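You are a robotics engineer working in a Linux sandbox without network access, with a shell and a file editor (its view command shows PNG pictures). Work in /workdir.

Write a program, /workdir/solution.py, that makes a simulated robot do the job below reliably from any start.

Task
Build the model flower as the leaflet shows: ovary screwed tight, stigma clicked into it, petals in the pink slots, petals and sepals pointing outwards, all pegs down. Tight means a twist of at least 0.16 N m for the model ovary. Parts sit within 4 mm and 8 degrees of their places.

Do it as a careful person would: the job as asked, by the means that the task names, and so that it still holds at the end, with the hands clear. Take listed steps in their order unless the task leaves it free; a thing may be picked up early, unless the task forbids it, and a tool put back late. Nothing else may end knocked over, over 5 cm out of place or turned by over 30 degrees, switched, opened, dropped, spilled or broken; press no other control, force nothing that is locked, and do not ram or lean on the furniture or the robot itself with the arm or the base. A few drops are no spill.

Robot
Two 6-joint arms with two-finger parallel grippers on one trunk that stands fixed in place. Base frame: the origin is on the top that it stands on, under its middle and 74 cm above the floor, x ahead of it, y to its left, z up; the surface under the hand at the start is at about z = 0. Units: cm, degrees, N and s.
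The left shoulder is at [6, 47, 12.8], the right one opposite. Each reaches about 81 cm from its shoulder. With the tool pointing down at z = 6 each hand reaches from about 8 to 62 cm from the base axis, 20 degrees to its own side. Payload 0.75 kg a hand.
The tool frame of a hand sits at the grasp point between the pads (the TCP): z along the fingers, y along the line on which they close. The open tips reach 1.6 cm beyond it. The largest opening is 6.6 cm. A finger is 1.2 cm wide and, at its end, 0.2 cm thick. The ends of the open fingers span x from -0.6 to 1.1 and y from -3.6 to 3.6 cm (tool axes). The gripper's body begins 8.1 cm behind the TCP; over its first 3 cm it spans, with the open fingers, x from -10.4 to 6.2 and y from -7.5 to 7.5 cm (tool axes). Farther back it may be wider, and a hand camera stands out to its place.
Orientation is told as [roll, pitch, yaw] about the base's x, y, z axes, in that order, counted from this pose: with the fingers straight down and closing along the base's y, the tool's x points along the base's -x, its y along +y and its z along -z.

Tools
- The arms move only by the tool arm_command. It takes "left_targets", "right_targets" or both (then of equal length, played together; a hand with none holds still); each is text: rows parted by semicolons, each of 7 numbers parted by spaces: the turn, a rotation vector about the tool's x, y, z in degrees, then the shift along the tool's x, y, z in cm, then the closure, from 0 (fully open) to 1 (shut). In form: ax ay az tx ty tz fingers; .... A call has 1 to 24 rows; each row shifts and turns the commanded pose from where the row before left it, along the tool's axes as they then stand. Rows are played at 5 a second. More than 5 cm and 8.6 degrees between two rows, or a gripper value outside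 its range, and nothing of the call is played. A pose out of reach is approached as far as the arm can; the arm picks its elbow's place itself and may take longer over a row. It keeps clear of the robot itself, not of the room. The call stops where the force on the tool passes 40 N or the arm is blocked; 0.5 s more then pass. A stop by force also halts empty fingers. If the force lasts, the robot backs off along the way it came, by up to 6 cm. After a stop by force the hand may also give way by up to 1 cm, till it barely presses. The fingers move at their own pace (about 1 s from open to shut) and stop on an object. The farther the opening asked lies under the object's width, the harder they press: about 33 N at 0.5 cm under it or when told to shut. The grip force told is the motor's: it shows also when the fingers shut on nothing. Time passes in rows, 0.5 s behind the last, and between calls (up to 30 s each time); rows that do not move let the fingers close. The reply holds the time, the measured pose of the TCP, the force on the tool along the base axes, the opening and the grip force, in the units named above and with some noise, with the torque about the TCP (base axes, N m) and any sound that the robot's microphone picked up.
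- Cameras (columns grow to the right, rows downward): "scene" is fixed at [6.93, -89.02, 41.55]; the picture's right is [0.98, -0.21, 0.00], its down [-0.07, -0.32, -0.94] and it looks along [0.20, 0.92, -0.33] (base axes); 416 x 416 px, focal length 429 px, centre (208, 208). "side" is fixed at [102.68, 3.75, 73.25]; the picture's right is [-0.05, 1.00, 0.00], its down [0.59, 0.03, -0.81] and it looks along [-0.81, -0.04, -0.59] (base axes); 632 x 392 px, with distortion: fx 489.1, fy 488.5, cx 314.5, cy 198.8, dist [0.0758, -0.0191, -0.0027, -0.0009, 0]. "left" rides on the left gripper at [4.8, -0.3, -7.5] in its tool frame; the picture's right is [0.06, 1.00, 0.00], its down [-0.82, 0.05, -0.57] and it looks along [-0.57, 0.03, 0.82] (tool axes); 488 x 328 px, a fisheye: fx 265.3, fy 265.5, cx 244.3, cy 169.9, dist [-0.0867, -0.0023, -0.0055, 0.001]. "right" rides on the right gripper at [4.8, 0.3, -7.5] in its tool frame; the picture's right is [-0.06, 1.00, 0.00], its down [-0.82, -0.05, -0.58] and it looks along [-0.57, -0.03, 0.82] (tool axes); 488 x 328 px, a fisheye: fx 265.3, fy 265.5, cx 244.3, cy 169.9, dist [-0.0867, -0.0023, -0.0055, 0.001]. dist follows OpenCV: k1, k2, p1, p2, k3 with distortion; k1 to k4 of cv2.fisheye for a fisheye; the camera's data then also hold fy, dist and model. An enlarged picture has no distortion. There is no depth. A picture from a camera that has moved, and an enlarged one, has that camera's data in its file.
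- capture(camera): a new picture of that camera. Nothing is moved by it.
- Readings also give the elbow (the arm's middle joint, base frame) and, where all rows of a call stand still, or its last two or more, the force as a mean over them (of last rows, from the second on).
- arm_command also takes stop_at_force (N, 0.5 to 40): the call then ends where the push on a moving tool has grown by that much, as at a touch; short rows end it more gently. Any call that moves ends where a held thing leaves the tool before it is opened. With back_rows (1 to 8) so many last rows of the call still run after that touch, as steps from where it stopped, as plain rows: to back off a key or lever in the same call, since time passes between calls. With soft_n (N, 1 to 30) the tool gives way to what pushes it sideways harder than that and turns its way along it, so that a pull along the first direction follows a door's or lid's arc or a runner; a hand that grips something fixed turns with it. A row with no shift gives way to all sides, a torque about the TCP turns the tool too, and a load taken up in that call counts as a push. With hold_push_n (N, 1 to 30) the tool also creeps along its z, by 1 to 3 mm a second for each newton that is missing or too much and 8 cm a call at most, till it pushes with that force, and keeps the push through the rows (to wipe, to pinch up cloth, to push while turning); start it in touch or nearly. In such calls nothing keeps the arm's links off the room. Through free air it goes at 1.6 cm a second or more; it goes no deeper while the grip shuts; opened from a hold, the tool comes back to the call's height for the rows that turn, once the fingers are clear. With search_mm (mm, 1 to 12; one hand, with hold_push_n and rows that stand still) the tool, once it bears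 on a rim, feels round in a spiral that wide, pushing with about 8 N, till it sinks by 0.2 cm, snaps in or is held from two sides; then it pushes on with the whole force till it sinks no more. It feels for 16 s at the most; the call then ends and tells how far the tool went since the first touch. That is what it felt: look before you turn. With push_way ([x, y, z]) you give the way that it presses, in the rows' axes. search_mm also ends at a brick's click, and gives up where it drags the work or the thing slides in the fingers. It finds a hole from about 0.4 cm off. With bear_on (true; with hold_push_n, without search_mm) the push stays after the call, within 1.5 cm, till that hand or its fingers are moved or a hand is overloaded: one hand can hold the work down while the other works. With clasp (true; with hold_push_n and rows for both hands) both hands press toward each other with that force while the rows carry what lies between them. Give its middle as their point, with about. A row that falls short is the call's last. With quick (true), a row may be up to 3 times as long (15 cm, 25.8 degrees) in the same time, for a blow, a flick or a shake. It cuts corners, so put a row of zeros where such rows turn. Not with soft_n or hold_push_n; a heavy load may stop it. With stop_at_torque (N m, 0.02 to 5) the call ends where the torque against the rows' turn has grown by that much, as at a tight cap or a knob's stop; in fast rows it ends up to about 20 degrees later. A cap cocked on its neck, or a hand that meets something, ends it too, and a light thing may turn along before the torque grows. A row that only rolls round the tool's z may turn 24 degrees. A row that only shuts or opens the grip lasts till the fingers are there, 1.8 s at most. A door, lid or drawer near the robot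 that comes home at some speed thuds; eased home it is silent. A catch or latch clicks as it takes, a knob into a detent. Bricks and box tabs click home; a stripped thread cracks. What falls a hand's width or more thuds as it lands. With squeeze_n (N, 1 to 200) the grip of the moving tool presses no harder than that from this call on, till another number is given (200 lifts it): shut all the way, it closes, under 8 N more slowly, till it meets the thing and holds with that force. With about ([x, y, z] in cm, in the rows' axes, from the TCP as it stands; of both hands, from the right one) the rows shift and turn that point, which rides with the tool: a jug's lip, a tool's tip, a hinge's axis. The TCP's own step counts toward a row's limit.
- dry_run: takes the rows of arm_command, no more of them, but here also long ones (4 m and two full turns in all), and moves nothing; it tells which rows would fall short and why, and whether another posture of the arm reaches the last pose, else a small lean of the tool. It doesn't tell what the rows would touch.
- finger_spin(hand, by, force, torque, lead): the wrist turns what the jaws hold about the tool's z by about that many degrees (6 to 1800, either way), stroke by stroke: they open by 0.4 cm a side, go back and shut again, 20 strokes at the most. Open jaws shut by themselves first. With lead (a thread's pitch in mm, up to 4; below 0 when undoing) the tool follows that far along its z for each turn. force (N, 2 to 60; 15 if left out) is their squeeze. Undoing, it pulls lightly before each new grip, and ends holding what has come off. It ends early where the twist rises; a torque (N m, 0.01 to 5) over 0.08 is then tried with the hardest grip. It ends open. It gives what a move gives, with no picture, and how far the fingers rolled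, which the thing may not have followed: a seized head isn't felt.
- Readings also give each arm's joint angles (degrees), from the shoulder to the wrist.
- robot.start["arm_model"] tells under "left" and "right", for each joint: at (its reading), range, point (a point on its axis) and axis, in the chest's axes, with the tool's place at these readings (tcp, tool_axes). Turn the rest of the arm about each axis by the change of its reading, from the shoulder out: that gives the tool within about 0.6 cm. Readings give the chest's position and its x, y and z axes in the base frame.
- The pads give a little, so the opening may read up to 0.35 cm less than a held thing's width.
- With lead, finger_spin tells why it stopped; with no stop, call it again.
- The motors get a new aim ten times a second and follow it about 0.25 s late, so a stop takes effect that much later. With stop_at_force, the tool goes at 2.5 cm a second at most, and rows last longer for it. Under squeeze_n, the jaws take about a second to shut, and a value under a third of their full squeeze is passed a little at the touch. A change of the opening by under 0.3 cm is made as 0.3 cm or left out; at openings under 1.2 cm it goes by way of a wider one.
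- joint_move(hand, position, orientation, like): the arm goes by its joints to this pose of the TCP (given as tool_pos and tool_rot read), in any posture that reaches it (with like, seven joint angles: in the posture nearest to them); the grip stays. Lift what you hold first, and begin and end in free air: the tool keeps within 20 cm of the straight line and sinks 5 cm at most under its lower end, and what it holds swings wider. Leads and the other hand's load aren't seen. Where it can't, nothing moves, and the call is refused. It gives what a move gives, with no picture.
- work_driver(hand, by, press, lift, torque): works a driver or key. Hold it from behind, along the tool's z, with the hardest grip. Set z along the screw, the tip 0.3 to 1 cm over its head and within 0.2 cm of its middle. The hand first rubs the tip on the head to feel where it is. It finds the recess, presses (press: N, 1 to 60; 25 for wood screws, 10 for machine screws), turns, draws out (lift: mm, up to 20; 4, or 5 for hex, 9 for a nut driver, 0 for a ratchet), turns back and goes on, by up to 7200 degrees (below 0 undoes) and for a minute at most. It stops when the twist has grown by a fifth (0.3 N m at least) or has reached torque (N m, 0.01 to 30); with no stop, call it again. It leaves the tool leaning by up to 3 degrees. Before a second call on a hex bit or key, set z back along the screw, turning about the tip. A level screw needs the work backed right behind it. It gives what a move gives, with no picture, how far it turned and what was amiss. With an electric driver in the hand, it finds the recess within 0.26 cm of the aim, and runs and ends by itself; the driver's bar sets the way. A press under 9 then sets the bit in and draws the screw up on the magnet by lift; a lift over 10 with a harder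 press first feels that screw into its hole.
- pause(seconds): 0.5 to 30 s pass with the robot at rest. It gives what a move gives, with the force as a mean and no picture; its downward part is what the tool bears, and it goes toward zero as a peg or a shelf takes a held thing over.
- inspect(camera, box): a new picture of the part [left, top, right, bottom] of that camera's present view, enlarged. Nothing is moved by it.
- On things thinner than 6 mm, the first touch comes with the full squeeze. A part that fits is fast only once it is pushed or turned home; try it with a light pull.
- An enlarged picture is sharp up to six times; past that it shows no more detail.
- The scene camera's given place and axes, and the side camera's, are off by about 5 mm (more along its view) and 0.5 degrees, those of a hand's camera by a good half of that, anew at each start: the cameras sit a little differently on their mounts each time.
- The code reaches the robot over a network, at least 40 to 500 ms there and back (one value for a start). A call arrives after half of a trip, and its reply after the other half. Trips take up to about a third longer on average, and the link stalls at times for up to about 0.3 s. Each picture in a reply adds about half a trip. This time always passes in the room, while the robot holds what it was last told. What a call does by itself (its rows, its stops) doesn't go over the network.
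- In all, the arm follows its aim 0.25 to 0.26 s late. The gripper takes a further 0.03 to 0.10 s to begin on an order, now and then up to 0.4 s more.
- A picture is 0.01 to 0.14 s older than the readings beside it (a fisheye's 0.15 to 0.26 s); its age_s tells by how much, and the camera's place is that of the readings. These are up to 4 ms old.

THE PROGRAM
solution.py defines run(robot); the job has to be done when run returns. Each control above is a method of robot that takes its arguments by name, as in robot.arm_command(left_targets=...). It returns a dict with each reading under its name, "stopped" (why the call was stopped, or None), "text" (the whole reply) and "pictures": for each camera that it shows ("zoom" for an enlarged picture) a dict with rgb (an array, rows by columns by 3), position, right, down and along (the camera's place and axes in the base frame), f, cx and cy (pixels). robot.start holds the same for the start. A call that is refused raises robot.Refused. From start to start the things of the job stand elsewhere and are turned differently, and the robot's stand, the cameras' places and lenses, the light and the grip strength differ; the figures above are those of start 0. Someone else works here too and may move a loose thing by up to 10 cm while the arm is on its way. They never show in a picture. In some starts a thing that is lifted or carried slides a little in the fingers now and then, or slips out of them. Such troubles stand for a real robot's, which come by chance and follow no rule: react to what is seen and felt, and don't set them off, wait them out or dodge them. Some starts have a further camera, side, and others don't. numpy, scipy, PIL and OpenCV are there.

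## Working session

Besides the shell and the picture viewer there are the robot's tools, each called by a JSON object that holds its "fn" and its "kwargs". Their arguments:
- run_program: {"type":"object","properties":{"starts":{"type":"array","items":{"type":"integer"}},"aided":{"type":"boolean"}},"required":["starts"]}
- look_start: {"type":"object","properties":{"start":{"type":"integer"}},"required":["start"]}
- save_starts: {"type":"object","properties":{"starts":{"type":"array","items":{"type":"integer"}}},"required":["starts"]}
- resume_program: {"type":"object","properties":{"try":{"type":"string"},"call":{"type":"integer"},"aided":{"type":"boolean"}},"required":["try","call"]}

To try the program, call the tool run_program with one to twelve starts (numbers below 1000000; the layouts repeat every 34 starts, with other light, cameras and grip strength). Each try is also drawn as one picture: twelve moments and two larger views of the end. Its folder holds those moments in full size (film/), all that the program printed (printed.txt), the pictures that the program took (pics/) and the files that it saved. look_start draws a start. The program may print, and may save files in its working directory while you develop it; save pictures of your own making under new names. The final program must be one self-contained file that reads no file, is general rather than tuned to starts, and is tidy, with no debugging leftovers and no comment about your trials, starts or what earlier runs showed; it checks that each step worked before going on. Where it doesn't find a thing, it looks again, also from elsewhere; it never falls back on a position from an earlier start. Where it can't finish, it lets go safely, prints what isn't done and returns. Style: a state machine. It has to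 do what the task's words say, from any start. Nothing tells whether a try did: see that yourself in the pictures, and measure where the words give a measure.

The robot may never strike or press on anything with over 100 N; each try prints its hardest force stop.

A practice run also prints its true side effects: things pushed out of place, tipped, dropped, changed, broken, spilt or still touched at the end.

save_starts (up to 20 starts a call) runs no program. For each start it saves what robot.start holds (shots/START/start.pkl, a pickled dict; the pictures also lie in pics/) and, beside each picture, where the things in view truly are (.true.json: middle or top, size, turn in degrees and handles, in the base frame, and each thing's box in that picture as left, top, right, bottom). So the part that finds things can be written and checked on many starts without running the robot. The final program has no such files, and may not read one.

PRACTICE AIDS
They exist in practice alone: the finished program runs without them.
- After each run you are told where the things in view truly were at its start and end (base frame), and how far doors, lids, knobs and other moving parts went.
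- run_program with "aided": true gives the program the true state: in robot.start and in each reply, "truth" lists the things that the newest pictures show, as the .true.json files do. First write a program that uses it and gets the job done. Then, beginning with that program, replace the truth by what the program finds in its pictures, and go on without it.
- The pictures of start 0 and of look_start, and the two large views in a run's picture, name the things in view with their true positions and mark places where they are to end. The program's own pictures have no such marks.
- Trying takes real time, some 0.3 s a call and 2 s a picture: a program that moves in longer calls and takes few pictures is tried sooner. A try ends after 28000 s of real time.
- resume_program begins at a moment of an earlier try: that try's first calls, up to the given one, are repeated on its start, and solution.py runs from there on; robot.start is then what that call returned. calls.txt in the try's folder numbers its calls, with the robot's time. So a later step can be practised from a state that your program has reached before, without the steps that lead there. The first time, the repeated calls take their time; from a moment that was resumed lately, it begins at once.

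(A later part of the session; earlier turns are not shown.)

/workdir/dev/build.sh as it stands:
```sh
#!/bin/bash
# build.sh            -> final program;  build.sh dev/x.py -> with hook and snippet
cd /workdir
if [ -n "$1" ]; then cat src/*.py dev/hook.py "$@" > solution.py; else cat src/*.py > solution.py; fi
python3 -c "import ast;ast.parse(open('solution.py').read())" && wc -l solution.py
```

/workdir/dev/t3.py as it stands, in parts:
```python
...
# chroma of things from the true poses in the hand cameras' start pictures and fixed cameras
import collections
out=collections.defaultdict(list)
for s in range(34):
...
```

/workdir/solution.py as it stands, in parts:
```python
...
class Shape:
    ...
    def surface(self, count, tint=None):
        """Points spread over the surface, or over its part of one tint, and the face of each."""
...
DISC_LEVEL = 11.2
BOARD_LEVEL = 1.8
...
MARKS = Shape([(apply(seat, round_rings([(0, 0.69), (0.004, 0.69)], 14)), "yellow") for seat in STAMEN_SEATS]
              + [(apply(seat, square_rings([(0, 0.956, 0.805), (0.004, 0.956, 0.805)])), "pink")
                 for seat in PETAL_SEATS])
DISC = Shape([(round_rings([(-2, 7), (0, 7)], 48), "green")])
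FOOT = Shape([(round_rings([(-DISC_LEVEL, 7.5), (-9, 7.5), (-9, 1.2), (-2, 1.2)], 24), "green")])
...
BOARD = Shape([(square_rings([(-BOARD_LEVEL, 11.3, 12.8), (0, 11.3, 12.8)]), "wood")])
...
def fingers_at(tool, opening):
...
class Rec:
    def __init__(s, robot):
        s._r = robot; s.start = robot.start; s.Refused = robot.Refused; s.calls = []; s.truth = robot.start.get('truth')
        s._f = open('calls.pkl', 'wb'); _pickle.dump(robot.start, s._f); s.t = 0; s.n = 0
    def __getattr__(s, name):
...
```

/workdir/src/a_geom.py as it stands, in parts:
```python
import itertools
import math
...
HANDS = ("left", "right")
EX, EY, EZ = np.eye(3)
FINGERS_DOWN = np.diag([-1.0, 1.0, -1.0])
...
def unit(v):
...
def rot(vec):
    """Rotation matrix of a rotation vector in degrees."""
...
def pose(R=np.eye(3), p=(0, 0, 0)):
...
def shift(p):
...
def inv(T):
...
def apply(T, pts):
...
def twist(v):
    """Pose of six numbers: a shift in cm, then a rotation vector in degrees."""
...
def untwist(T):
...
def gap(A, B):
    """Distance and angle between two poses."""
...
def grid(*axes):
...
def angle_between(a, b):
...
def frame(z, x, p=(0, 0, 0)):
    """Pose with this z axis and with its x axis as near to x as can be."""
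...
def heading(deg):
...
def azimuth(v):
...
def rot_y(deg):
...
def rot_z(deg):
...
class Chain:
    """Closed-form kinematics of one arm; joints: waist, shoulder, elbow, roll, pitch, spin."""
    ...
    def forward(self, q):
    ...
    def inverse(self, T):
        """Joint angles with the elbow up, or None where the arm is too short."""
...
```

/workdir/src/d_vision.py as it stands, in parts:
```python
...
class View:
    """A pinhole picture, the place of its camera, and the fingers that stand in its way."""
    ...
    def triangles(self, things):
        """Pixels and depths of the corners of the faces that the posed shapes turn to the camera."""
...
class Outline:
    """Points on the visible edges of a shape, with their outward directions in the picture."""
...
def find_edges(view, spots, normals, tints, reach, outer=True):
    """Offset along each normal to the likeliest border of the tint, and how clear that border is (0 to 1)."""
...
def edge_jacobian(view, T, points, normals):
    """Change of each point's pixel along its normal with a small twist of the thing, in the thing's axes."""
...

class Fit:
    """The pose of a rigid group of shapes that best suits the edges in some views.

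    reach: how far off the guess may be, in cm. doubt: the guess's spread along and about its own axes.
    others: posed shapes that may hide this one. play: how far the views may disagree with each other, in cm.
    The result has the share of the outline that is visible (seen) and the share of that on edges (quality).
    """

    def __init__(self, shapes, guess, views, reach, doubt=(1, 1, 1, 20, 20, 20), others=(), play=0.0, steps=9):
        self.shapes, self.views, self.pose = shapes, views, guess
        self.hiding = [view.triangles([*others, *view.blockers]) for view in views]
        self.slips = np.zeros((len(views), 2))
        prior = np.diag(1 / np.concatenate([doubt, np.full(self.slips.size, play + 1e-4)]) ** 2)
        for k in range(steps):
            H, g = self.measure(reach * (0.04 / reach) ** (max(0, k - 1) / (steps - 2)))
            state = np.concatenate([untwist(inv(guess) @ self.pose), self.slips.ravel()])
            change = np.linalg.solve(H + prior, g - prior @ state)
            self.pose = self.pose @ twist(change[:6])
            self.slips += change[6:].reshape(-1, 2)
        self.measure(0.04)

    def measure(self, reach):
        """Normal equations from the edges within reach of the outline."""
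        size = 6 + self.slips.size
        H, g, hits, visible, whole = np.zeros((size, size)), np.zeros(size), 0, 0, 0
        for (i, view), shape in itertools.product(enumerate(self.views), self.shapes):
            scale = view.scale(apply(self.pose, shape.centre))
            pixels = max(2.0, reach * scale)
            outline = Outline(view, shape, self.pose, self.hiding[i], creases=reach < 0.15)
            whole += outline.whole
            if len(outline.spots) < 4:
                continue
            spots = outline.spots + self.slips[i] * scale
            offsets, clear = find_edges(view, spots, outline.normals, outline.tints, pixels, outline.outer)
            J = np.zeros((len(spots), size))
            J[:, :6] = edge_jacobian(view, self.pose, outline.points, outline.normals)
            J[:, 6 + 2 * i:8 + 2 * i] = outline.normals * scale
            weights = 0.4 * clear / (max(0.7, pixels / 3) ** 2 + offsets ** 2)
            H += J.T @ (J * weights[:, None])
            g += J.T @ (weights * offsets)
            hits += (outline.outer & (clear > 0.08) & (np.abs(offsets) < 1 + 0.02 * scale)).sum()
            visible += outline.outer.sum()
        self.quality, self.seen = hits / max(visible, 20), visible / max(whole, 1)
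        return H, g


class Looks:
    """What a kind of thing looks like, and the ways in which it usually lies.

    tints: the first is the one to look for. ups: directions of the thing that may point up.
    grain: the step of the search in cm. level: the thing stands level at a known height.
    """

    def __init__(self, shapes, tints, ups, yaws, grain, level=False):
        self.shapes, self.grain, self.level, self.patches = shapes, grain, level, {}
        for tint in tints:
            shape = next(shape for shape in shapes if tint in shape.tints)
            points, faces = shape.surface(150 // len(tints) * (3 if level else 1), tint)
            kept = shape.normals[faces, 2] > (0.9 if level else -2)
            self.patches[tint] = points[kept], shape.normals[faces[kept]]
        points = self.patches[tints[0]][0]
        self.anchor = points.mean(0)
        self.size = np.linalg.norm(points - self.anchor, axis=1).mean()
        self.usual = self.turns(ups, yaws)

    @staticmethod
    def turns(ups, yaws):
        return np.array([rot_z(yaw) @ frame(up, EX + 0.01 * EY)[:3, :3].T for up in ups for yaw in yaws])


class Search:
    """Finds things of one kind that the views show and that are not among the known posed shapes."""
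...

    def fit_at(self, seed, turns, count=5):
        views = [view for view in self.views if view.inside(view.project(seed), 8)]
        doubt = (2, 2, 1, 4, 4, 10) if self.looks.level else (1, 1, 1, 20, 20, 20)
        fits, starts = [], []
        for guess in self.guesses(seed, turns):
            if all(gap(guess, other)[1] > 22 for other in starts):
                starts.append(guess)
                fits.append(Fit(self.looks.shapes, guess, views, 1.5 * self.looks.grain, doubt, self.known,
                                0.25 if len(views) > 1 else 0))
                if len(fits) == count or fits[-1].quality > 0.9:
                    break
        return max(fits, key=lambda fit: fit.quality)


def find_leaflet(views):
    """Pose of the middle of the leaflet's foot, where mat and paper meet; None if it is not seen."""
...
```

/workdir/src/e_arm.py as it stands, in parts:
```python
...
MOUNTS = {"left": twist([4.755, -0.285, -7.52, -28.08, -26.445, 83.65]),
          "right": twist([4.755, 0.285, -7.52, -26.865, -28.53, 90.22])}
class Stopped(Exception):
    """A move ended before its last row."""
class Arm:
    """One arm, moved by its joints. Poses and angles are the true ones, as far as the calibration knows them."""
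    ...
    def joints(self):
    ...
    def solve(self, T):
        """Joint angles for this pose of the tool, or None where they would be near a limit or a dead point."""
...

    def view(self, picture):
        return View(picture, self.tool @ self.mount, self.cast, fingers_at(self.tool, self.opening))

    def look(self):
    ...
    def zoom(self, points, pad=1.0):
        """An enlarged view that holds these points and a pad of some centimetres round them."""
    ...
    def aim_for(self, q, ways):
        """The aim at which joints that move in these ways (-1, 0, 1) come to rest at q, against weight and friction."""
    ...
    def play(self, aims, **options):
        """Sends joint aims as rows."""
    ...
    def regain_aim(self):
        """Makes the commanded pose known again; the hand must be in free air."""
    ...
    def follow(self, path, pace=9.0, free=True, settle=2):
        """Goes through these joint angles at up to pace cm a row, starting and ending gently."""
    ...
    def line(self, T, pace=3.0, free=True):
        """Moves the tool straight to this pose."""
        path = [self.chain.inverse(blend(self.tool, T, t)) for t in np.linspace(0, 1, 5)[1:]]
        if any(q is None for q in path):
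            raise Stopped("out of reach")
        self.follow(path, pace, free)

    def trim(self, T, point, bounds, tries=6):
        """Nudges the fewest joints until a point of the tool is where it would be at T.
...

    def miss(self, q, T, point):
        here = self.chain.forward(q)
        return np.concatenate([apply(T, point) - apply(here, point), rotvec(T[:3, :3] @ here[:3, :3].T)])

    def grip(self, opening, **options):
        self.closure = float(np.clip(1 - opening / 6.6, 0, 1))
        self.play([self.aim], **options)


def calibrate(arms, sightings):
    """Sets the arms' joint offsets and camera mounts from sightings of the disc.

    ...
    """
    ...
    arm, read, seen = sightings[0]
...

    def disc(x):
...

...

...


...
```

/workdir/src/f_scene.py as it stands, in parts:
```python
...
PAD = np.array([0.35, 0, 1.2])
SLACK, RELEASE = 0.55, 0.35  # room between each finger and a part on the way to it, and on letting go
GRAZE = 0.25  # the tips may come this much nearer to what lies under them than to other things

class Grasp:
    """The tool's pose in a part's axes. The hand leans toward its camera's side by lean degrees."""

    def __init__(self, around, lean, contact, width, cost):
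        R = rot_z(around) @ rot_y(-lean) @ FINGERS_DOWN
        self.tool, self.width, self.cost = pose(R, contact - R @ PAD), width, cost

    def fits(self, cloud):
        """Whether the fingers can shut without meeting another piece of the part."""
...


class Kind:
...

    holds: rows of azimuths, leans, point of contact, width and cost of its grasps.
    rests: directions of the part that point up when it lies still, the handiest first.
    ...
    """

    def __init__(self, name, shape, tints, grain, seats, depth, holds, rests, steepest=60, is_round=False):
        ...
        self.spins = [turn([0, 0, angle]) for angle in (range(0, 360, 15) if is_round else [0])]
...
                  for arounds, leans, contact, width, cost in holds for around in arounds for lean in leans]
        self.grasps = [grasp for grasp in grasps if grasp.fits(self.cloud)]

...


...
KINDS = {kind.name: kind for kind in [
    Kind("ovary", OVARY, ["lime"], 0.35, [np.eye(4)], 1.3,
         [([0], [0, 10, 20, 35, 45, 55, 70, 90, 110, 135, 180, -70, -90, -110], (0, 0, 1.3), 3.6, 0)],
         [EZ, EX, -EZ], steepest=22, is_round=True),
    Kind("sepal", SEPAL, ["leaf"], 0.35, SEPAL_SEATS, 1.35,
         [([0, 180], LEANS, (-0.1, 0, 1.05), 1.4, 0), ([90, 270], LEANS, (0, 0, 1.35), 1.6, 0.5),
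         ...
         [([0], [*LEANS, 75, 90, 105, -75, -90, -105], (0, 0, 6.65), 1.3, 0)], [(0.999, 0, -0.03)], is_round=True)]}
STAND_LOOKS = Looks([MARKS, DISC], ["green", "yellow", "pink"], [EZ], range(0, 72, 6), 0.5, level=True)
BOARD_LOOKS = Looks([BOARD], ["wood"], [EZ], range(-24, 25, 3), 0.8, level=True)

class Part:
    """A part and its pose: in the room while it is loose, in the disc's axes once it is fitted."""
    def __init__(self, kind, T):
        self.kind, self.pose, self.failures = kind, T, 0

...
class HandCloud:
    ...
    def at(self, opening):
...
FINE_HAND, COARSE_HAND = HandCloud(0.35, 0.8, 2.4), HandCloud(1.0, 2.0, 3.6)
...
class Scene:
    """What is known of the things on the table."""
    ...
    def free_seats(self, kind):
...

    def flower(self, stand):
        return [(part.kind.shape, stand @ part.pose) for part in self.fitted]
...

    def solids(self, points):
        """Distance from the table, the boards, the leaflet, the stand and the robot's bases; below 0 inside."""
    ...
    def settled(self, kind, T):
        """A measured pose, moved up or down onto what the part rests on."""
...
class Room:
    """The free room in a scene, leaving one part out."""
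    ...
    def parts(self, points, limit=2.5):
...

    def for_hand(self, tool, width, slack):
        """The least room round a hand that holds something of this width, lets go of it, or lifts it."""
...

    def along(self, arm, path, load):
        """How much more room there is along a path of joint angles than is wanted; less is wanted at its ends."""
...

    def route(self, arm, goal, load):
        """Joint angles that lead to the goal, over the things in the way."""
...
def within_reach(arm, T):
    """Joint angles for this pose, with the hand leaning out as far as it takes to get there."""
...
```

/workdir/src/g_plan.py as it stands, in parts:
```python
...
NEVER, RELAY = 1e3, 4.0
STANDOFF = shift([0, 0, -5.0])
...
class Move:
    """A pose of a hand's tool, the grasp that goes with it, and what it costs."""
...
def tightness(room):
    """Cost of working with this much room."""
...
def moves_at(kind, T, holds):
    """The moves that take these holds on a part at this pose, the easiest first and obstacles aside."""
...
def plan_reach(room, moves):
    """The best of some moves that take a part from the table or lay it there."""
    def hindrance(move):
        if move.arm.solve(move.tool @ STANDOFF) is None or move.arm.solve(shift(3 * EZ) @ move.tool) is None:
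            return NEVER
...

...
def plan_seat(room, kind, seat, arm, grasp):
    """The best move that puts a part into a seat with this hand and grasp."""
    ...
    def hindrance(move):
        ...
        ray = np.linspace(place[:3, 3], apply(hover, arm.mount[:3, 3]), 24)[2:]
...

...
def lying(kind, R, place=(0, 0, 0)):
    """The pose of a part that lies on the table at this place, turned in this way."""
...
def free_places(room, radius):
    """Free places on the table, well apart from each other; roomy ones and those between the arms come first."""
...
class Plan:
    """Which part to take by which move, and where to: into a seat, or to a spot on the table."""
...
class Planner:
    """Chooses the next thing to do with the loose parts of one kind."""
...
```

```bash
cd /workdir; python3 - <<'EOF'
s=open('src/d_vision.py').read()
a=s.index('class Fit:'); b=s.index('    def measure')
s=s[:a]+'''class Fit:
    """The pose of a rigid group of shapes that best suits the edges in some views.

    reach: how far off the guess may be, in cm. doubt: the guess's spread along and about the axes of the pivot.
    others: posed shapes that may hide this one. riders: the like, but carried by it and posed in its axes.
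    play: how far the views may disagree with each other, in cm.
    The result has the share of the outline that is visible (seen) and the share of that on edges (quality).
    """

    def __init__(self, shapes, guess, views, reach, doubt=(1, 1, 1, 20, 20, 20), others=(), riders=(), play=0.0,
                 pivot=np.eye(4), steps=9):
        self.shapes, self.views, self.pose, self.riders, self.pivot = shapes, views, guess, riders, pivot
        self.hiding = [view.triangles([*others, *view.blockers]) for view in views]
        self.slips = np.zeros((len(views), 2))
        prior = np.diag(1 / np.concatenate([doubt, np.full(self.slips.size, play + 1e-4)]) ** 2)
        for k in range(steps):
            H, g = self.measure(reach * (0.04 / reach) ** (max(0, k - 1) / (steps - 2)))
            state = np.concatenate([untwist(inv(guess @ pivot) @ self.pose @ pivot), self.slips.ravel()])
            change = np.linalg.solve(H + prior, g - prior @ state)
            self.pose = self.pose @ pivot @ twist(change[:6]) @ inv(pivot)
            self.slips += change[6:].reshape(-1, 2)
        self.measure(0.04)

'''+s[b:]
s=s.replace('''        for (i, view), shape in itertools.product(enumerate(self.views), self.shapes):
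            scale''','''        riders = [(shape, self.pose @ T) for shape, T in self.riders]
        hiding = [[np.vstack(pair) for pair in zip(fixed, view.triangles(riders))]
                  for fixed, view in zip(self.hiding, self.views)]
        for (i, view), shape in itertools.product(enumerate(self.views), self.shapes):
            scale''').replace("self.pose, self.hiding[i], creases","self.pose, hiding[i], creases")
s=s.replace("edge_jacobian(view, self.pose, outline.points, outline.normals)","edge_jacobian(view, self.pose @ self.pivot, apply(inv(self.pivot), outline.points),\n                                     outline.normals)")
a=s.index('class Looks:'); b=s.index('    @staticmethod')
s=s[:a]+'''class Looks:
    """What a kind of thing looks like, and the ways in which it usually lies.

    tints: the first is the one to look for. ups: directions of the thing that may point up.
    grain: the step of the search in cm. level: the thing stands level at a known height, and may carry riders.
    """

    def __init__(self, shapes, tints, ups, yaws, grain, level=False, riders=()):
        self.shapes, self.grain, self.level, self.riders, self.patches = shapes, grain, level, riders, {}
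        pieces = [*((shape, np.eye(4)) for shape in shapes), *riders]
        for tint in tints:
            points, normals = [], []
            for shape, T in pieces:
                if tint in shape.tints:
                    spots, faces = shape.surface(150 // len(tints) * (3 if level and shape in shapes else 1), tint)
                    kept = shape.normals[faces, 2] > (0.8 if level else -2)
                    points.append(apply(T, spots[kept]))
                    normals.append(shape.normals[faces[kept]] @ T[:3, :3].T)
            self.patches[tint] = np.vstack(points), np.vstack(normals)
        points = self.patches[tints[0]][0]
        self.anchor = points.mean(0)
        self.size = np.linalg.norm(points - self.anchor, axis=1).mean()
        self.usual = self.turns(ups, yaws)

'''+s[b:]
s=s.replace('''doubt, self.known,
                                0.25 if len(views) > 1 else 0))''','''doubt, self.known,
                                self.looks.riders, 0.25 if len(views) > 1 else 0))''').replace("count=5)","count=8)")
open('src/d_vision.py','w').write(s)

s=open('src/f_scene.py').read()
a=s.index('class Grasp:'); b=s.index('    def fits')
s=s[:a]+'''class Grasp:
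    """The tool's pose in a part's axes, and the width of the part between the fingers."""

    def __init__(self, tool, width, cost=0.0):
        self.tool, self.width, self.cost = tool, width, cost
        self.wide = min(6.6, width + 3.2)

'''+s[b:]
s=s.replace('''        grasps = [Grasp(around, lean, contact, width, cost + min(1, (lean / 70) ** 2))
''','''        grasps = [Grasp(pose(rot_z(around) @ rot_y(-lean) @ FINGERS_DOWN, contact) @ shift(-PAD), width,
                        cost + min(1, (lean / 70) ** 2))
''').replace("holds: rows of azimuths, leans, point","holds: rows of azimuths, leans toward the camera's side, point")
a=s.index('    def for_hand'); b=s.index('    def along')
s=s[:a]+'''    def for_hand(self, *stages):
        """The least room round the hand at some stages, each a pose of the tool and an opening."""
        points = np.vstack([apply(tool, FINE_HAND.at(opening)) for tool, opening in stages])
        room = np.minimum(self.parts(points), self.scene.solids(points + GRAZE * EZ))
        return (room.reshape(len(stages), -1) - FINE_HAND.pads).min()

'''+s[b:]
s=s.replace('''STAND_LOOKS = Looks([MARKS, DISC], ["green", "yellow", "pink"], [EZ], range(0, 72, 6), 0.5, level=True)\n''','')
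a=s.index('    def flower'); b=s.index('    def solids')
s=s[:a]+'''    def missing(self, kind):
        return len(kind.seats) - sum(part.kind is kind for part in self.loose + self.fitted)

    def flower(self, without=None):
        """The fitted parts as posed shapes in the disc's axes."""
        return [(part.kind.shape, part.pose) for part in self.fitted if part is not without]

    def things(self, without=None):
        """The posed shapes that may hide something."""
        return [(DISC, self.stand), (FOOT, self.stand), *((shape, self.stand @ T) for shape, T in self.flower(without)),
                *((BOARD, T) for T in self.boards),
                *((part.kind.shape, part.pose) for part in self.loose if part is not without)]

    def top(self):
        """The height of the flower as it is now."""
        return DISC_LEVEL + max([1.3, *(apply(T, shape.vertices)[:, 2].max() for shape, T in self.flower())])

'''+s[b:]
s=s.replace("    def route(self, arm, goal, load):","    def route(self, arm, goal, load=np.zeros((0, 3))):")
s=s.replace("self.kind, self.pose, self.failures = kind, T, 0","self.kind, self.pose, self.failures, self.moves = kind, T, 0, 0")
open('src/f_scene.py','w').write(s)

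s=open('src/g_plan.py').read()
s=s.replace('''        if move.arm.solve(move.tool @ STANDOFF) is None or move.arm.solve(shift(3 * EZ) @ move.tool) is None:
            return NEVER
        return tightness(room.for_hand(move.tool, move.grasp.width, SLACK))''','''        tool, grasp = move.tool, move.grasp
        if move.arm.solve(tool @ STANDOFF) is None or move.arm.solve(shift(3 * EZ) @ tool) is None:
            return NEVER
        return tightness(room.for_hand((tool, grasp.width + 2 * SLACK), (shift(1.5 * EZ) @ tool, grasp.width),
                                       (tool @ STANDOFF, grasp.wide)))''')
s=s.replace('''        return 1.5 * (room.parts(ray).min() < 0.45) + tightness(room.for_hand(move.tool, grasp.width, RELEASE - 0.2))''','''        hidden = room.parts(ray).min() < 0.45
        return 1.5 * hidden + tightness(room.for_hand((move.tool, grasp.width + RELEASE), (move.tool, grasp.width),
                                                      (shift(1.5 * EZ) @ move.tool, grasp.width)))''')
open('src/g_plan.py','w').write(s)
s=open('src/e_arm.py').read()
s=s.replace('''    def view(self, picture):
        return View(picture, self.tool @ self.mount, self.cast, fingers_at(self.tool, self.opening))''','''    def view(self, picture):
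        return View(picture, self.tool @ self.mount, self.cast, fingers_at(self.tool, self.opening))''')
s=s.replace('''    def grip(self, opening, **options):
        self.closure = float(np.clip(1 - opening / 6.6, 0, 1))
''','''    def set_opening(self, opening):
        """The fingers go to this opening with the next move."""
        self.closure = float(np.clip(1 - opening / 6.6, 0, 1))

    def grip(self, opening, **options):
        self.set_opening(opening)
''')
open('src/e_arm.py','w').write(s)
EOF
cat > src/h_job.py <<'EOF'


# ---------------------------------------------------------------- the job

# Views of the disc: how far the hand leans out, swings aside and is spun.
DISC_VIEWS = [(0, 0, 0), (10, 22, -70), (35, -10, -135), (20, -22, -30), (5, -20, 70), (30, 20, 135)]
# Views of one side of the table: the tool's x, y and z, and its heading.
TABLE_VIEWS = [(14, 22, 26, 0), (14, 22, 26, 40), (34, 40, 26, 80), (29, 46, 22, 120), (39, 10, 26, 180)]
HOVER = 0.6


def viewpoint(arm, target, lean, swing, spin, distance=25):
    """Joint angles from which the hand's camera looks at a point, or None."""
    sight = apply(arm.mount, distance * unit([0, -0.3, 1]))
    for more in range(0, 40, 8):
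        R = (rot_z(azimuth(target - arm.chain.shoulder)) @ rot([swing * arm.side, 0, 0]) @ rot_y(-lean - more)
             @ rot_z(spin * arm.side) @ FINGERS_DOWN)
        q = arm.solve(pose(R, target - R @ sight))
        if q is not None:
            return q
    return None


def slip(a, b, kind):
    """Distance and angle between two poses of a part; a round part's turn about its axis doesn't count."""
    centre = kind.shape.centre
    distance = np.linalg.norm(apply(a, centre) - apply(b, centre))
    return distance, angle_between(a[:3, 2], b[:3, 2]) if kind.is_round else gap(a, b)[1]


class Job:
    """A state machine: each state is a method that returns the next one, or None at the end."""

    def __init__(self, robot):
        self.robot = robot
        self.arms = [Arm(robot, hand) for hand in HANDS]
        self.scene = Scene(self.arms)
        self.arm, self.parked, self.calibrated = self.arms[1], set(), False
        self.plan = None
        self.held = None
        self.visits = collections.Counter()
        self.abandoned = set()

    def run(self):
        state = self.calibrate
        while state is not None:
            self.visits[state.__name__] += 1
            try:
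                state = state()
            except (Stopped, self.robot.Refused) as trouble:
                print("interrupted:", trouble)
                state = self.recover if self.visits["recover"] < 15 else None

    # Getting about

    def travel(self, goal, arm=None):
        arm = arm or self.arm
        arm.regain_aim()
        load = np.zeros((0, 3)) if self.held is None else apply(self.held, self.plan.part.kind.coarse)
        self.parked.discard(arm)
        arm.follow(Room(self.scene).route(arm, goal, load), 9.0 if self.held is None else 7.0)

    def park(self, arm):
        if arm not in self.parked:
            self.travel(arm.chain.inverse(pose(FINGERS_DOWN, [24, arm.side * 44, 27])), arm)
            self.parked.add(arm)

    def use(self, arm):
        """Makes this the working arm; the other one gets out of its way."""
        self.park(self.arms[1 - self.arms.index(arm)])
        self.arm = arm

    # Looking

    def with_load(self, view):
        if self.held is not None:
            view.blockers.append((self.plan.part.kind.shape, self.arm.tool @ self.held))
        return view

    def search_stand(self, view):
        """Fit of the disc wherever a view shows it, or None."""
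        scene = self.scene
        yaws = range(0, 72, 6) if scene.stand is None else azimuth(scene.stand[:3, 0]) + np.arange(-36, 36, 6)
        looks = Looks([MARKS, DISC], ["green", "yellow", "pink"], [EZ], yaws, 0.5, True, scene.flower())
        space = grid(np.arange(10, 54, 1.0), np.arange(-22, 23, 1.0), [DISC_LEVEL])
        return next(Search(looks, [view], []).finds(space, looks.usual, 4), None)

    def find_stand(self):
        """Looks for the stand from several places above the table."""
        for x, y, spin in ((30, 0, 0), (30, -10, 60), (30, 10, -60), (38, 0, -120), (22, 0, 0)):
            q = viewpoint(self.arm, np.array([x, y, self.scene.top()]), 5, 0, spin, 28 + 8 * (self.held is not None))
            if q is not None:
                self.travel(q)
                fit = self.search_stand(self.with_load(self.arm.look()))
                if fit:
                    self.scene.stand = fit.pose
                    return True
        return False

    def sight_stand(self, view, reach):
        """Corrects the stand's pose by a view of it; tells whether it was there."""
        scene = self.scene
        fit = Fit([MARKS, DISC], scene.stand, [view], reach, (reach, reach, 0.2, 0.5, 0.5, 3 * reach),
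                  riders=scene.flower())
        if fit.quality > 0.6:
            scene.stand = fit.pose
        return fit.quality > 0.6

    def view_flower(self):
        return self.with_load(self.arm.zoom(apply(self.scene.stand, DISC.vertices), 2.5))

    def sight_part(self, part):
        """The pose of a loose part from a close view, or None if it is not about where it was."""
        kind, others = part.kind, self.scene.things(part)
        view = self.arm.zoom(apply(part.pose, kind.coarse), 1.5)
        fit = Fit([kind.shape], part.pose, [view], 0.7, (0.4, 0.4, 0.4, 6, 6, 6), others)
        if fit.quality < 0.8:
            other = Search(kind.looks, [view], others).fit_at(apply(part.pose, kind.looks.anchor), kind.looks.usual)
            fit = other if other.quality > fit.quality + 0.1 else fit
        return fit.pose if fit.quality > 0.55 else None

    def sight_held(self, view, reach):
        """Corrects the held part's pose in the hand by a view of it; tells whether it was seen."""
        kind, tool = self.plan.part.kind, self.arm.tool
        view.blockers = fingers_at(tool, self.arm.opening)
        fit = Fit([kind.shape], tool @ self.held, [view], reach, np.array([0.5, 0.15, 0.5, 3, 10, 3]) * reach,
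                  [(shape, self.scene.stand @ T) for shape, T in self.scene.flower()], pivot=inv(self.held) @ shift(PAD))
        if fit.quality > 0.5:
            self.held = inv(tool) @ fit.pose
        self.with_load(view)
        return fit.quality > 0.5

    def holding(self):
        return -0.6 < self.arm.opening - self.plan.pick.grasp.width < 0.35

    # States

    def calibrate(self):
        """Finds the stand and learns from views of it where the hands and their cameras truly are."""
        scene, sightings = self.scene, []
        scene.stand = None
        for arm in self.arms[::-1]:
            self.use(arm)
            if scene.stand is None and not self.find_stand():
                break
            for way in DISC_VIEWS:
                q = viewpoint(arm, scene.stand[:3, 3], *way)
                if q is not None:
                    self.travel(q)
                    view = self.view_flower()
                    fit = self.search_stand(view)
                    if fit:
                        fit = Fit([MARKS, DISC], fit.pose, [view], 0.1, (3, 3, 3, 30, 30, 30))
                        sightings.append((arm, arm.read, inv(view.place) @ fit.pose))
                        scene.stand, misfit = calibrate(self.arms, sightings)
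            if sum(sighting[0] is arm for sighting in sightings) < 4 or misfit > 2.5:
                break
        else:
            self.calibrated = True
            return self.survey
        for arm in self.arms:
            arm.offsets, arm.mount = np.zeros(6), MOUNTS[arm.hand]
        return self.calibrate if self.visits["calibrate"] < 4 else self.finish

    def survey(self):
        """Looks over the table for the boards, the leaflet and the parts whose places aren't known."""
        scene, rounds = self.scene, self.visits["survey"] - 1
        wanted = [kind for kind in KINDS.values() if kind not in self.abandoned]
        for arm in sorted(self.arms, key=lambda arm: arm is not self.arm):
            if any(scene.missing(kind) for kind in wanted):
                self.use(arm)
                arm.set_opening(6.6)
                views = []
                for x, y, z, yaw in TABLE_VIEWS:
                    yaw += (0, 25, -20, 45, 12, -35)[rounds % 6]
                    q = within_reach(arm, pose(rot_z(-arm.side * yaw) @ rot_y(15) @ FINGERS_DOWN, [x, arm.side * y, z]))
                    if q is not None:
                        self.travel(q)
                        views.append(arm.look())
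                self.take_stock(views, arm.side)
        return self.choose

    def take_stock(self, views, side):
        """Brings the scene up to date with the views of one side of the table."""
        scene = self.scene
        if scene.leaflet is None:
            scene.leaflet = find_leaflet(views)
        if not any(side * board[1, 3] > 0 for board in scene.boards):
            space = grid(np.arange(15, 50, 1.0), side * np.arange(15, 50, 1.0), [BOARD_LEVEL])
            for fit in itertools.islice(Search(BOARD_LOOKS, views, scene.things()).finds(space, BOARD_LOOKS.usual), 1):
                scene.boards.append(pose(rot_z(azimuth(fit.pose[:3, 0])), [*fit.pose[:2, 3], BOARD_LEVEL]))
        for part in [part for part in scene.loose if side * part.centre[1] > 0]:
            fit = Fit([part.kind.shape], part.pose, views, 0.5, others=scene.things(part), play=0.25)
            if fit.seen > 0.25 and fit.quality < 0.45:
                scene.loose.remove(part)
        for kind in KINDS.values():
            levels = [0.8, 1.8, 2.8, 3.8] + ([kind.looks.anchor[2] + BOARD_LEVEL] if kind.is_round else [])
            space = grid(np.arange(-2, 54, 0.6), side * np.arange(-9, 60, 0.6), levels)
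            if scene.missing(kind):
                finds = Search(kind.looks, views, scene.things()).finds(space, kind.looks.usual)
                for fit in itertools.islice(finds, scene.missing(kind)):
                    scene.loose.append(Part(kind, scene.settled(kind, fit.pose)))

    def choose(self):
        """Plans the next move of the first step of the leaflet that isn't done."""
        scene = self.scene
        for kind in KINDS.values():
            if kind in self.abandoned or not scene.free_seats(kind):
                continue
            self.plan = Planner(scene, kind).choose() if any(part.kind is kind for part in scene.loose) else None
            if self.plan is not None and self.plan.part.moves < 8:
                return self.fetch
            self.visits[kind] += 1
            if self.visits[kind] < 4:
                scene.loose = [part for part in scene.loose if part.kind is not kind]
                return self.survey
            self.abandoned.add(kind)
        return self.finish

    def fetch(self):
        """Looks at the chosen part from close by, takes it, and looks how it sits in the hand."""
        scene, part, pick = self.scene, self.plan.part, self.plan.pick
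        arm, grasp, kind = pick.arm, pick.grasp, part.kind
        self.use(arm)
        arm.set_opening(grasp.wide)
        self.travel(arm.solve(pick.tool @ STANDOFF))
        part.moves += 1
        seen = self.sight_part(part)
        if seen is None:
            scene.loose.remove(part)
            return self.survey
        part.pose = scene.settled(kind, seen)
        moves = moves_at(kind, part.pose, [Move(0, arm, grasp)])
        moves = [move for move in moves if (np.array(gap(move.tool, pick.tool)) < (1.5, 14)).all()]
        move = plan_reach(Room(scene, part), sorted(moves, key=lambda move: gap(move.tool, pick.tool)[1])[:1])
        if move.cost >= NEVER:
            return self.choose
        tool = shift(seen[:3, 3] - part.pose[:3, 3]) @ move.tool
        arm.set_opening(grasp.width + 2 * SLACK)
        arm.line(tool @ shift([0, 0, -2.0]))
        arm.trim(tool @ shift([0, 0, -2.0]), PAD, (0.25, 0.5, 2.5), 2)
        arm.line(tool, 1.5)
        arm.trim(tool, PAD, (0.16, 0.16, 2.0), 3)
        error = untwist(shift(-PAD) @ inv(arm.tool) @ tool @ shift(PAD)) * [1, 0, 1, 0, 1, 0]
        arm.grip(0)
        if not self.holding():
            part.failures += 1
            self.let_go()
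            return self.choose
        self.held = shift(PAD) @ twist(error) @ shift(-PAD) @ inv(grasp.tool)
        scene.loose.remove(part)
        arm.line(shift(3 * EZ) @ arm.tool, 1.5)
        return self.carry

    def carry(self):
        """Makes sure of the held part and decides where it goes."""
        arm, plan, kind = self.arm, self.plan, self.plan.part.kind
        if not self.holding():
            return self.lost
        self.sight_held(arm.zoom(apply(arm.tool @ self.held, kind.coarse), 1.0), 0.5)
        return self.lay_down if plan.seat is None else self.insert

    def lost(self):
        """The part has left the hand."""
        print("lost a", self.plan.part.kind.name)
        self.held = None
        return self.survey

    def let_go(self):
        """Opens the fingers and draws the hand back."""
        arm = self.arm
        arm.grip(max(arm.opening, self.plan.pick.grasp.width) + 2 * RELEASE)
        self.held = None
        arm.follow([arm.chain.inverse(arm.tool @ shift([0, 0, -1.5])), within_reach(arm, arm.tool @ STANDOFF)], 3.0)

    def lay_down(self):
        """Lays the held part on the table."""
        scene, arm, part = self.scene, self.arm, self.plan.part
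        room, kind = Room(scene), part.kind
        hold = Move(0, arm, Grasp(inv(self.held), self.plan.pick.grasp.width))
        move = Move() if self.plan.spot is None else plan_reach(room, moves_at(kind, self.plan.spot, [hold]))
        if move.cost >= NEVER:
            move = Planner(scene, kind).anywhere(hold)
        self.travel(arm.solve(shift(3 * EZ) @ move.tool))
        arm.line(shift(0.3 * EZ) @ move.tool, 1.5)
        arm.trim(shift(-0.1 * EZ) @ move.tool, apply(self.held, kind.shape.centre), (0.6, 0.15, 3.0), 2)
        part.pose = scene.settled(kind, arm.tool @ self.held)
        scene.loose.append(part)
        self.let_go()
        return self.choose

    def seat_move(self):
        """The move that fits the held part: into the planned seat if that is about as good as any, else the best."""
        room, kind = Room(self.scene), self.plan.part.kind
        grasp = Grasp(inv(self.held), self.plan.pick.grasp.width)
        options = [(plan_seat(room, kind, seat, self.arm, grasp), seat) for seat in self.scene.free_seats(kind)]
        move, self.plan.seat = min(options, key=lambda option: option[0].cost - 8 * (option[1] is self.plan.seat))
        return move

    def insert(self):
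        """Takes the held part over the flower, checks where that stands, and goes down to just above the seat."""
        scene, arm, kind = self.scene, self.arm, self.plan.part.kind
        for _ in range(4):
            move, before = self.seat_move(), scene.stand
            if move.cost >= NEVER:
                break
            lowest = apply(move.tool @ self.held, kind.coarse)[:, 2].min()
            above = within_reach(arm, shift((scene.top() + 1.8 - lowest) * EZ) @ move.tool)
            if above is None:
                break
            self.travel(above)
            if not self.sight_stand(self.view_flower(), 0.7) and not self.find_stand():
                break
            if gap(before, scene.stand)[0] < 1.5:
                self.plan.pick.tool = scene.stand @ inv(before) @ move.tool
                return self.align
        self.plan.spot = None
        self.plan.part.failures += 1
        return self.lay_down

    def entry(self):
        """Joint angles with the held part's foot just above its seat, and with the part home.

        Only the shoulder moves between them, which takes the part straight down without jerks from other joints.
        """
        arm, kind = self.arm, self.plan.part.kind
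        place = self.scene.stand @ self.plan.seat
        if kind.is_round:
            place = frame(place[:3, 2], (self.plan.pick.tool @ self.held)[:3, 0], place[:3, 3])
        middle = arm.chain.inverse(shift(0.7 * kind.depth * EZ) @ place @ inv(self.held))
        if middle is None:
            raise Stopped("out of reach")
        per_cm = math.degrees(1 / np.linalg.norm((place[:3, 3] - arm.chain.shoulder)[:2])) * np.eye(6)[1]
        return middle - per_cm * (0.3 * kind.depth + HOVER), middle + per_cm * 0.7 * kind.depth

    def align(self):
        """Brings the part's foot right over its seat by what the hand's camera sees."""
        scene, arm, kind = self.scene, self.arm, self.plan.part.kind
        arm.line(shift(0.4 * EZ) @ arm.chain.forward(self.entry()[0]))
        for _ in range(4):
            if not self.holding():
                return self.lost
            view = self.with_load(arm.zoom(np.vstack([apply(scene.stand, MARKS.vertices),
                                                      apply(arm.tool @ self.held, kind.coarse)]), 1.2))
            self.sight_held(view, 0.25)
            self.sight_stand(view, 0.3)
            goal, foot = arm.chain.forward(self.entry()[0]), apply(self.held, kind.foot)
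            away = np.linalg.norm(arm.miss(arm.joints, goal, foot)[:2])
            if arm.trim(goal, foot, (0.08, 0.3, 1.8)) and away < 0.5:
                break
        return self.seat

    def seat(self):
        """Lowers the part into its seat and checks by the arm's readings that it went all the way."""
        scene, arm, part = self.scene, self.arm, self.plan.part
        home = self.entry()[1]
        arm.lower(home[1] + 0.5 - arm.joints[1])
        short = apply(inv(scene.stand @ self.plan.seat) @ arm.tool @ self.held, part.kind.foot) - part.kind.foot
        print(part.kind.name, "seated", short.round(2))
        if short[2] > 0.45 and part.kind.name not in ("ovary", "stigma"):
            part.failures += 1
            arm.lower(self.entry()[0][1] - 0.3 - arm.joints[1])
            return self.align if part.failures % 4 else self.lay_down
        part.pose = self.plan.seat
        if part.kind.name == "ovary":
            return self.tighten
        if part.kind.name == "stigma":
            return self.press
        scene.fitted.append(part)
        self.let_go()
        return self.choose

    def tighten(self):
        return None

    def press(self):
        return None

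    def recover(self):
        """Gets the hand free after an interrupted move."""
        arm = self.arm
        arm.regain_aim()
        if self.held is not None and not self.holding():
            self.lost()
        q = within_reach(arm, shift(4 * EZ) @ arm.tool)
        if q is not None:
            arm.follow([q], 2.0, free=False)
        if not self.calibrated:
            return self.calibrate
        return self.choose if self.held is None else self.carry

    def finish(self):
        for arm in self.arms:
            self.park(arm)
        for kind in KINDS.values():
            if self.scene.free_seats(kind):
                print("not done:", len(self.scene.free_seats(kind)), kind.name)
        return None


def run(robot):
    Job(robot).run()
EOF
python3 - <<'EOF'
s=open('/workdir/src/a_geom.py').read(); s=s.replace("import itertools","import collections\nimport itertools"); open('/workdir/src/a_geom.py','w').write(s)
s=open('/workdir/src/e_arm.py').read()
s=s.replace('''    def miss(self''','''    def lower(self, degrees, pace=0.5):
        """Turns the shoulder alone, which moves the hand up or down."""
        ways = np.eye(6, dtype=int)[1] * (1 if degrees > 0 else -1)
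        aim = self.aim.copy()
        aim[1] = self.aim_for(self.joints + abs(degrees) * ways, ways)[1]
        self.play([*np.linspace(self.aim, aim, int(abs(aim[1] - self.aim[1]) / pace) + 2)[1:], aim])

    def miss(self''')
open('/workdir/src/e_arm.py','w').write(s)
s=open('/workdir/src/g_plan.py').read()
s+='''
    def anywhere(self, hold):
        """The easiest move that lays down a part that is held in this way."""
        kind, moves = self.kind, []
        for place in free_places(self.room, kind.shape.radius):
            for R in Looks.turns(kind.rests[:5], range(0, 360, 45)):
                moves += moves_at(kind, lying(kind, R, place), [hold])[:2]
        return plan_reach(self.room, sorted(moves, key=by_cost))
'''
open('/workdir/src/g_plan.py','w').write(s)
EOF
cat > dev/hook.py <<'EOF'


# ---- development hook (not part of the final program)
import pickle as _pickle, time as _time, base64 as _b64, traceback as _tb
np.set_printoptions(precision=2, suppress=True, linewidth=170)
_log = open('log.txt', 'w')
def L(*a):
    print(f"[{_R.n} {_R.t:.0f}]", *[round(float(x), 2) if isinstance(x, (float, np.floating)) else x for x in a], file=_log, flush=True)
class Rec:
    def __init__(s, robot):
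        global _R; _R = s
        s._r = robot; s.start = robot.start; s.Refused = robot.Refused; s.truth = robot.start.get('truth')
        s._f = open('calls.pkl', 'wb'); _pickle.dump(robot.start, s._f); s.t = 0; s.n = 0; s.npic = 0
    def __getattr__(s, name):
        def call(**kw):
            s.n += 1
            try: o = getattr(s._r, name)(**kw)
            except s.Refused as e:
                _pickle.dump((name, kw, str(e)), s._f); s._f.flush(); raise
            _pickle.dump((name, kw, o), s._f); s._f.flush(); s.t = o.get('t', s.t); s.truth = o.get('truth', s.truth)
            s.npic += name in ('capture', 'inspect')
            txt = o.get('text', '')
            for line in txt.splitlines():
                if 'sound' in line.lower() or 'heard' in line.lower(): L('SOUND', line)
            if o.get('stopped'): L('STOPPED', o['stopped'])
            return o
        return call
def _overlay(v, things, others=(), text=''):
    im = np.clip(v.image, 0, 255).astype(np.uint8)[..., ::-1].copy(); hid = v.triangles([*others, *v.blockers])
    for S, T in things:
        o = Outline(v, S, T, hid, 240, True)
        if len(o.spots) < 3: continue
        d, c = find_edges(v, o.spots, o.normals, o.tints, 2, o.outer)
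        for s, cc, ou in zip(o.spots, c, o.outer):
            cv2.circle(im, tuple(np.round(s * 4).astype(int).tolist()), 3, ((255, 255, 255) if cc > .08 else (0, 0, 255)) if ou else (255, 200, 0), -1, cv2.LINE_AA, 2)
    cv2.putText(im, text, (4, 16), 0, .5, (0, 255, 255)); return im
_last = {}
_Fit_init = Fit.__init__
def _fit_init(s, shapes, guess, views, reach, doubt=(1, 1, 1, 20, 20, 20), others=(), riders=(), *a, **k):
    _Fit_init(s, shapes, guess, views, reach, doubt, others, riders, *a, **k); _last['fits'] = _last.get('fits', [])[-12:] + [(s, guess, others, list(views[0].blockers) if views else [])]
Fit.__init__ = _fit_init
def _sight(name):
    f = getattr(Job, name)
    def g(s, *a, **k):
        _last['fits'] = []; o = f(s, *a, **k)
        if _last['fits']:
            fit, guess, others, blockers = max(_last['fits'], key=lambda x: x[0].quality); v = fit.views[0]
            L('   ', name, 'pic', _R.npic, f'q {fit.quality:.2f} seen {fit.seen:.2f} n{len(_last["fits"])}', untwist(inv(_last['fits'][0][1] @ fit.pivot) @ fit.pose @ fit.pivot))
            keep = v.blockers; v.blockers = blockers
            cv2.imwrite(f'o{_R.npic:03d}_{name[6:]}.jpg', _overlay(v, [(S, fit.pose) for S in fit.shapes], [*others, *((S, fit.pose @ T) for S, T in fit.riders)], f'{_R.npic} {name} {fit.quality:.2f}')); v.blockers = keep
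        return o
    setattr(Job, name, g)
for _n in dir(Job):
    if _n.startswith('sight_'): _sight(_n)
_trim = Arm.trim
def _trim2(s, T, point, bounds, *a, **k):
    n = _R.n; e = s.miss(s.joints, T, point); o = _trim(s, T, point, bounds, *a, **k)
    L('    trim', _R.n - n, o, e, '->', s.miss(s.joints, T, point)); return o
Arm.trim = _trim2
def _gname(g): return f"{azimuth(g.tool[:3,1])-90:.0f}/{angle_between(g.tool[:3,2],-EZ):.0f}"
def _dump(job):
    K = lambda p: (p.kind.name, p.pose, p.failures, p.moves)
    d = dict(arms={a.hand: {k: v for k, v in a.__dict__.items() if k not in ('robot', 'reply', 'lens')} for a in job.arms}, lens={a.hand: {k: (v if k != 'rgb' else v.shape) for k, v in a.lens.items()} for a in job.arms},
             scene=(job.scene.stand, job.scene.leaflet, job.scene.boards, [K(p) for p in job.scene.loose], [K(p) for p in job.scene.fitted]),
             job={k: v for k, v in job.__dict__.items() if k not in ('robot', 'arms', 'scene', 'arm', 'parked', 'plan', 'visits', 'abandoned')}, arm=job.arm.hand, parked=[a.hand for a in job.parked], n=_R.n)
    for a in d['arms'].values(): a['chain'] = dict(a['chain'].__dict__)
    p = job.plan
    d['plan'] = p and (K(p.part), p.pick.arm.hand, p.part.kind.grasps.index(p.pick.grasp), p.pick.tool, None if p.seat is None else [s is p.seat for s in p.part.kind.seats].index(True), p.spot)
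    return d
def _load(robot, d):
    job = Job.__new__(Job); job.robot = robot; job.arms = []
    for h in HANDS:
        a = Arm.__new__(Arm); a.__dict__.update(d['arms'][h]); c = Chain.__new__(Chain); c.__dict__.update(a.chain); a.chain = c
        a.robot = robot; a.lens = dict(d['lens'][h]); a.lens['rgb'] = np.zeros(a.lens['rgb'], np.uint8); job.arms.append(a)
    def P(t): p = Part(KINDS[t[0]], t[1]); p.failures, p.moves = t[2:]; return p
    A = {a.hand: a for a in job.arms}; sc = job.scene = Scene(job.arms); sc.stand, sc.leaflet, sc.boards = d['scene'][:3]; sc.loose = [P(t) for t in d['scene'][3]]; sc.fitted = [P(t) for t in d['scene'][4]]
    job.__dict__.update(d['job']); job.arm = A[d['arm']]; job.parked = {A[h] for h in d['parked']}; job.visits = collections.Counter(); job.abandoned = set(); job.plan = None
    if d['plan']:
        t, h, g, tool, seat, spot = d['plan']; part = next((p for p in sc.loose + sc.fitted if p.kind.name == t[0] and np.allclose(p.pose, t[1])), None) or P(t)
        job.plan = Plan(0, part, Move(0, A[h], part.kind.grasps[g], tool), None if seat is None else part.kind.seats[seat], spot)
    return job
def STOP(job, state): return False
def drive(job, state):
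    sf = open('states.pkl', 'wb')
    while state is not None and not STOP(job, state):
        name = state.__name__; job.visits[name] += 1; _pickle.dump((name, _dump(job)), sf); sf.flush(); t0 = _time.process_time()
        L(name.upper(), *([job.plan.part.kind.name, job.plan.part.centre.round(1), job.plan.part.pose[2, :3].round(1), job.plan.pick.arm.hand, _gname(job.plan.pick.grasp), job.plan.cost, 'RELAY' if job.plan.seat is None else ''] if name == 'fetch' else []))
        try: state = state()
        except (Stopped, job.robot.Refused) as trouble:
            L('interrupted:', trouble); print('interrupted:', trouble)
            state = job.recover if job.visits['recover'] < 15 else None
        if _time.process_time() - t0 > 4: L('  cpu', _time.process_time() - t0)
        if name == 'calibrate': L('  cal', job.scene.stand is not None and untwist(job.scene.stand), *[a.offsets for a in job.arms])
        if name == 'survey': L('  missing', {k.name: job.scene.missing(k) for k in KINDS.values() if job.scene.missing(k)}, 'boards', len(job.scene.boards), 'leaflet', job.scene.leaflet is not None)
        if name == 'fetch': L('    opening', job.arm.opening)
    _pickle.dump((state and state.__name__, _dump(job)), sf); sf.flush(); L('END')
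    return state
_print = print
def print(*a, **k):
    if 'file' not in k: _print(f"[{_R.n} {_R.t:.0f}]", *a, file=_log, flush=True)
    else: _print(*a, **k)
RESUME = None
def run(robot):
    robot = Rec(robot)
    try:
        if RESUME is None: job = Job(robot); state = job.calibrate
        else:
            name, d = _pickle.loads(_b64.b64decode(RESUME)); job = _load(robot, d); state = getattr(job, name)
        AFTER(job, drive(job, state))
    except Exception:
        L(_tb.format_exc()); raise
    finally: _print('t', _R.t, 'calls', _R.n, 'pics', _R.npic)
def AFTER(job, state): pass
EOF
cat > dev/resume.py <<'EOF'
"""resume.py RUN [index|name:k] -> writes dev/_resume.py and prints the call to resume from"""
import sys,pickle,base64
f=open(f'/workdir/runs/{sys.argv[1]}/states.pkl','rb'); S=[]
while True:
    try: S.append(pickle.load(f))
    except EOFError: break
if len(sys.argv)<3: print([(n,d['n']) for n,d in S]); sys.exit()
n,d=[s for s in S if s[0]==sys.argv[2] and (len(sys.argv)<4 or s[1]['n']==int(sys.argv[3]))][-1]
open('/workdir/dev/_resume.py','w').write('RESUME=%r\n'%base64.b64encode(pickle.dumps((sys.argv[4] if len(sys.argv)>4 else n,d))).decode()); print(n,'call',d['n'])
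EOF
cat > dev/e7.py <<'EOF'
def STOP(job,state): return state.__name__=='tighten' or _R.t>600
EOF
dev/build.sh dev/e7.py; python3 -m pyflakes solution.py 2>&1 | head; ls runs/012_start0; head -5 runs/012_start0/calls.txt
```

```text
1838 solution.py
python3.13: No module named pyflakes
calls.pkl
calls.txt
film
film.png
pics
printed.txt
solution.py
1 0.8 s joint_move
2 1.5 s joint_move
3 3.9 s arm_command
4 6.1 s arm_command
5 6.1 s capture
```

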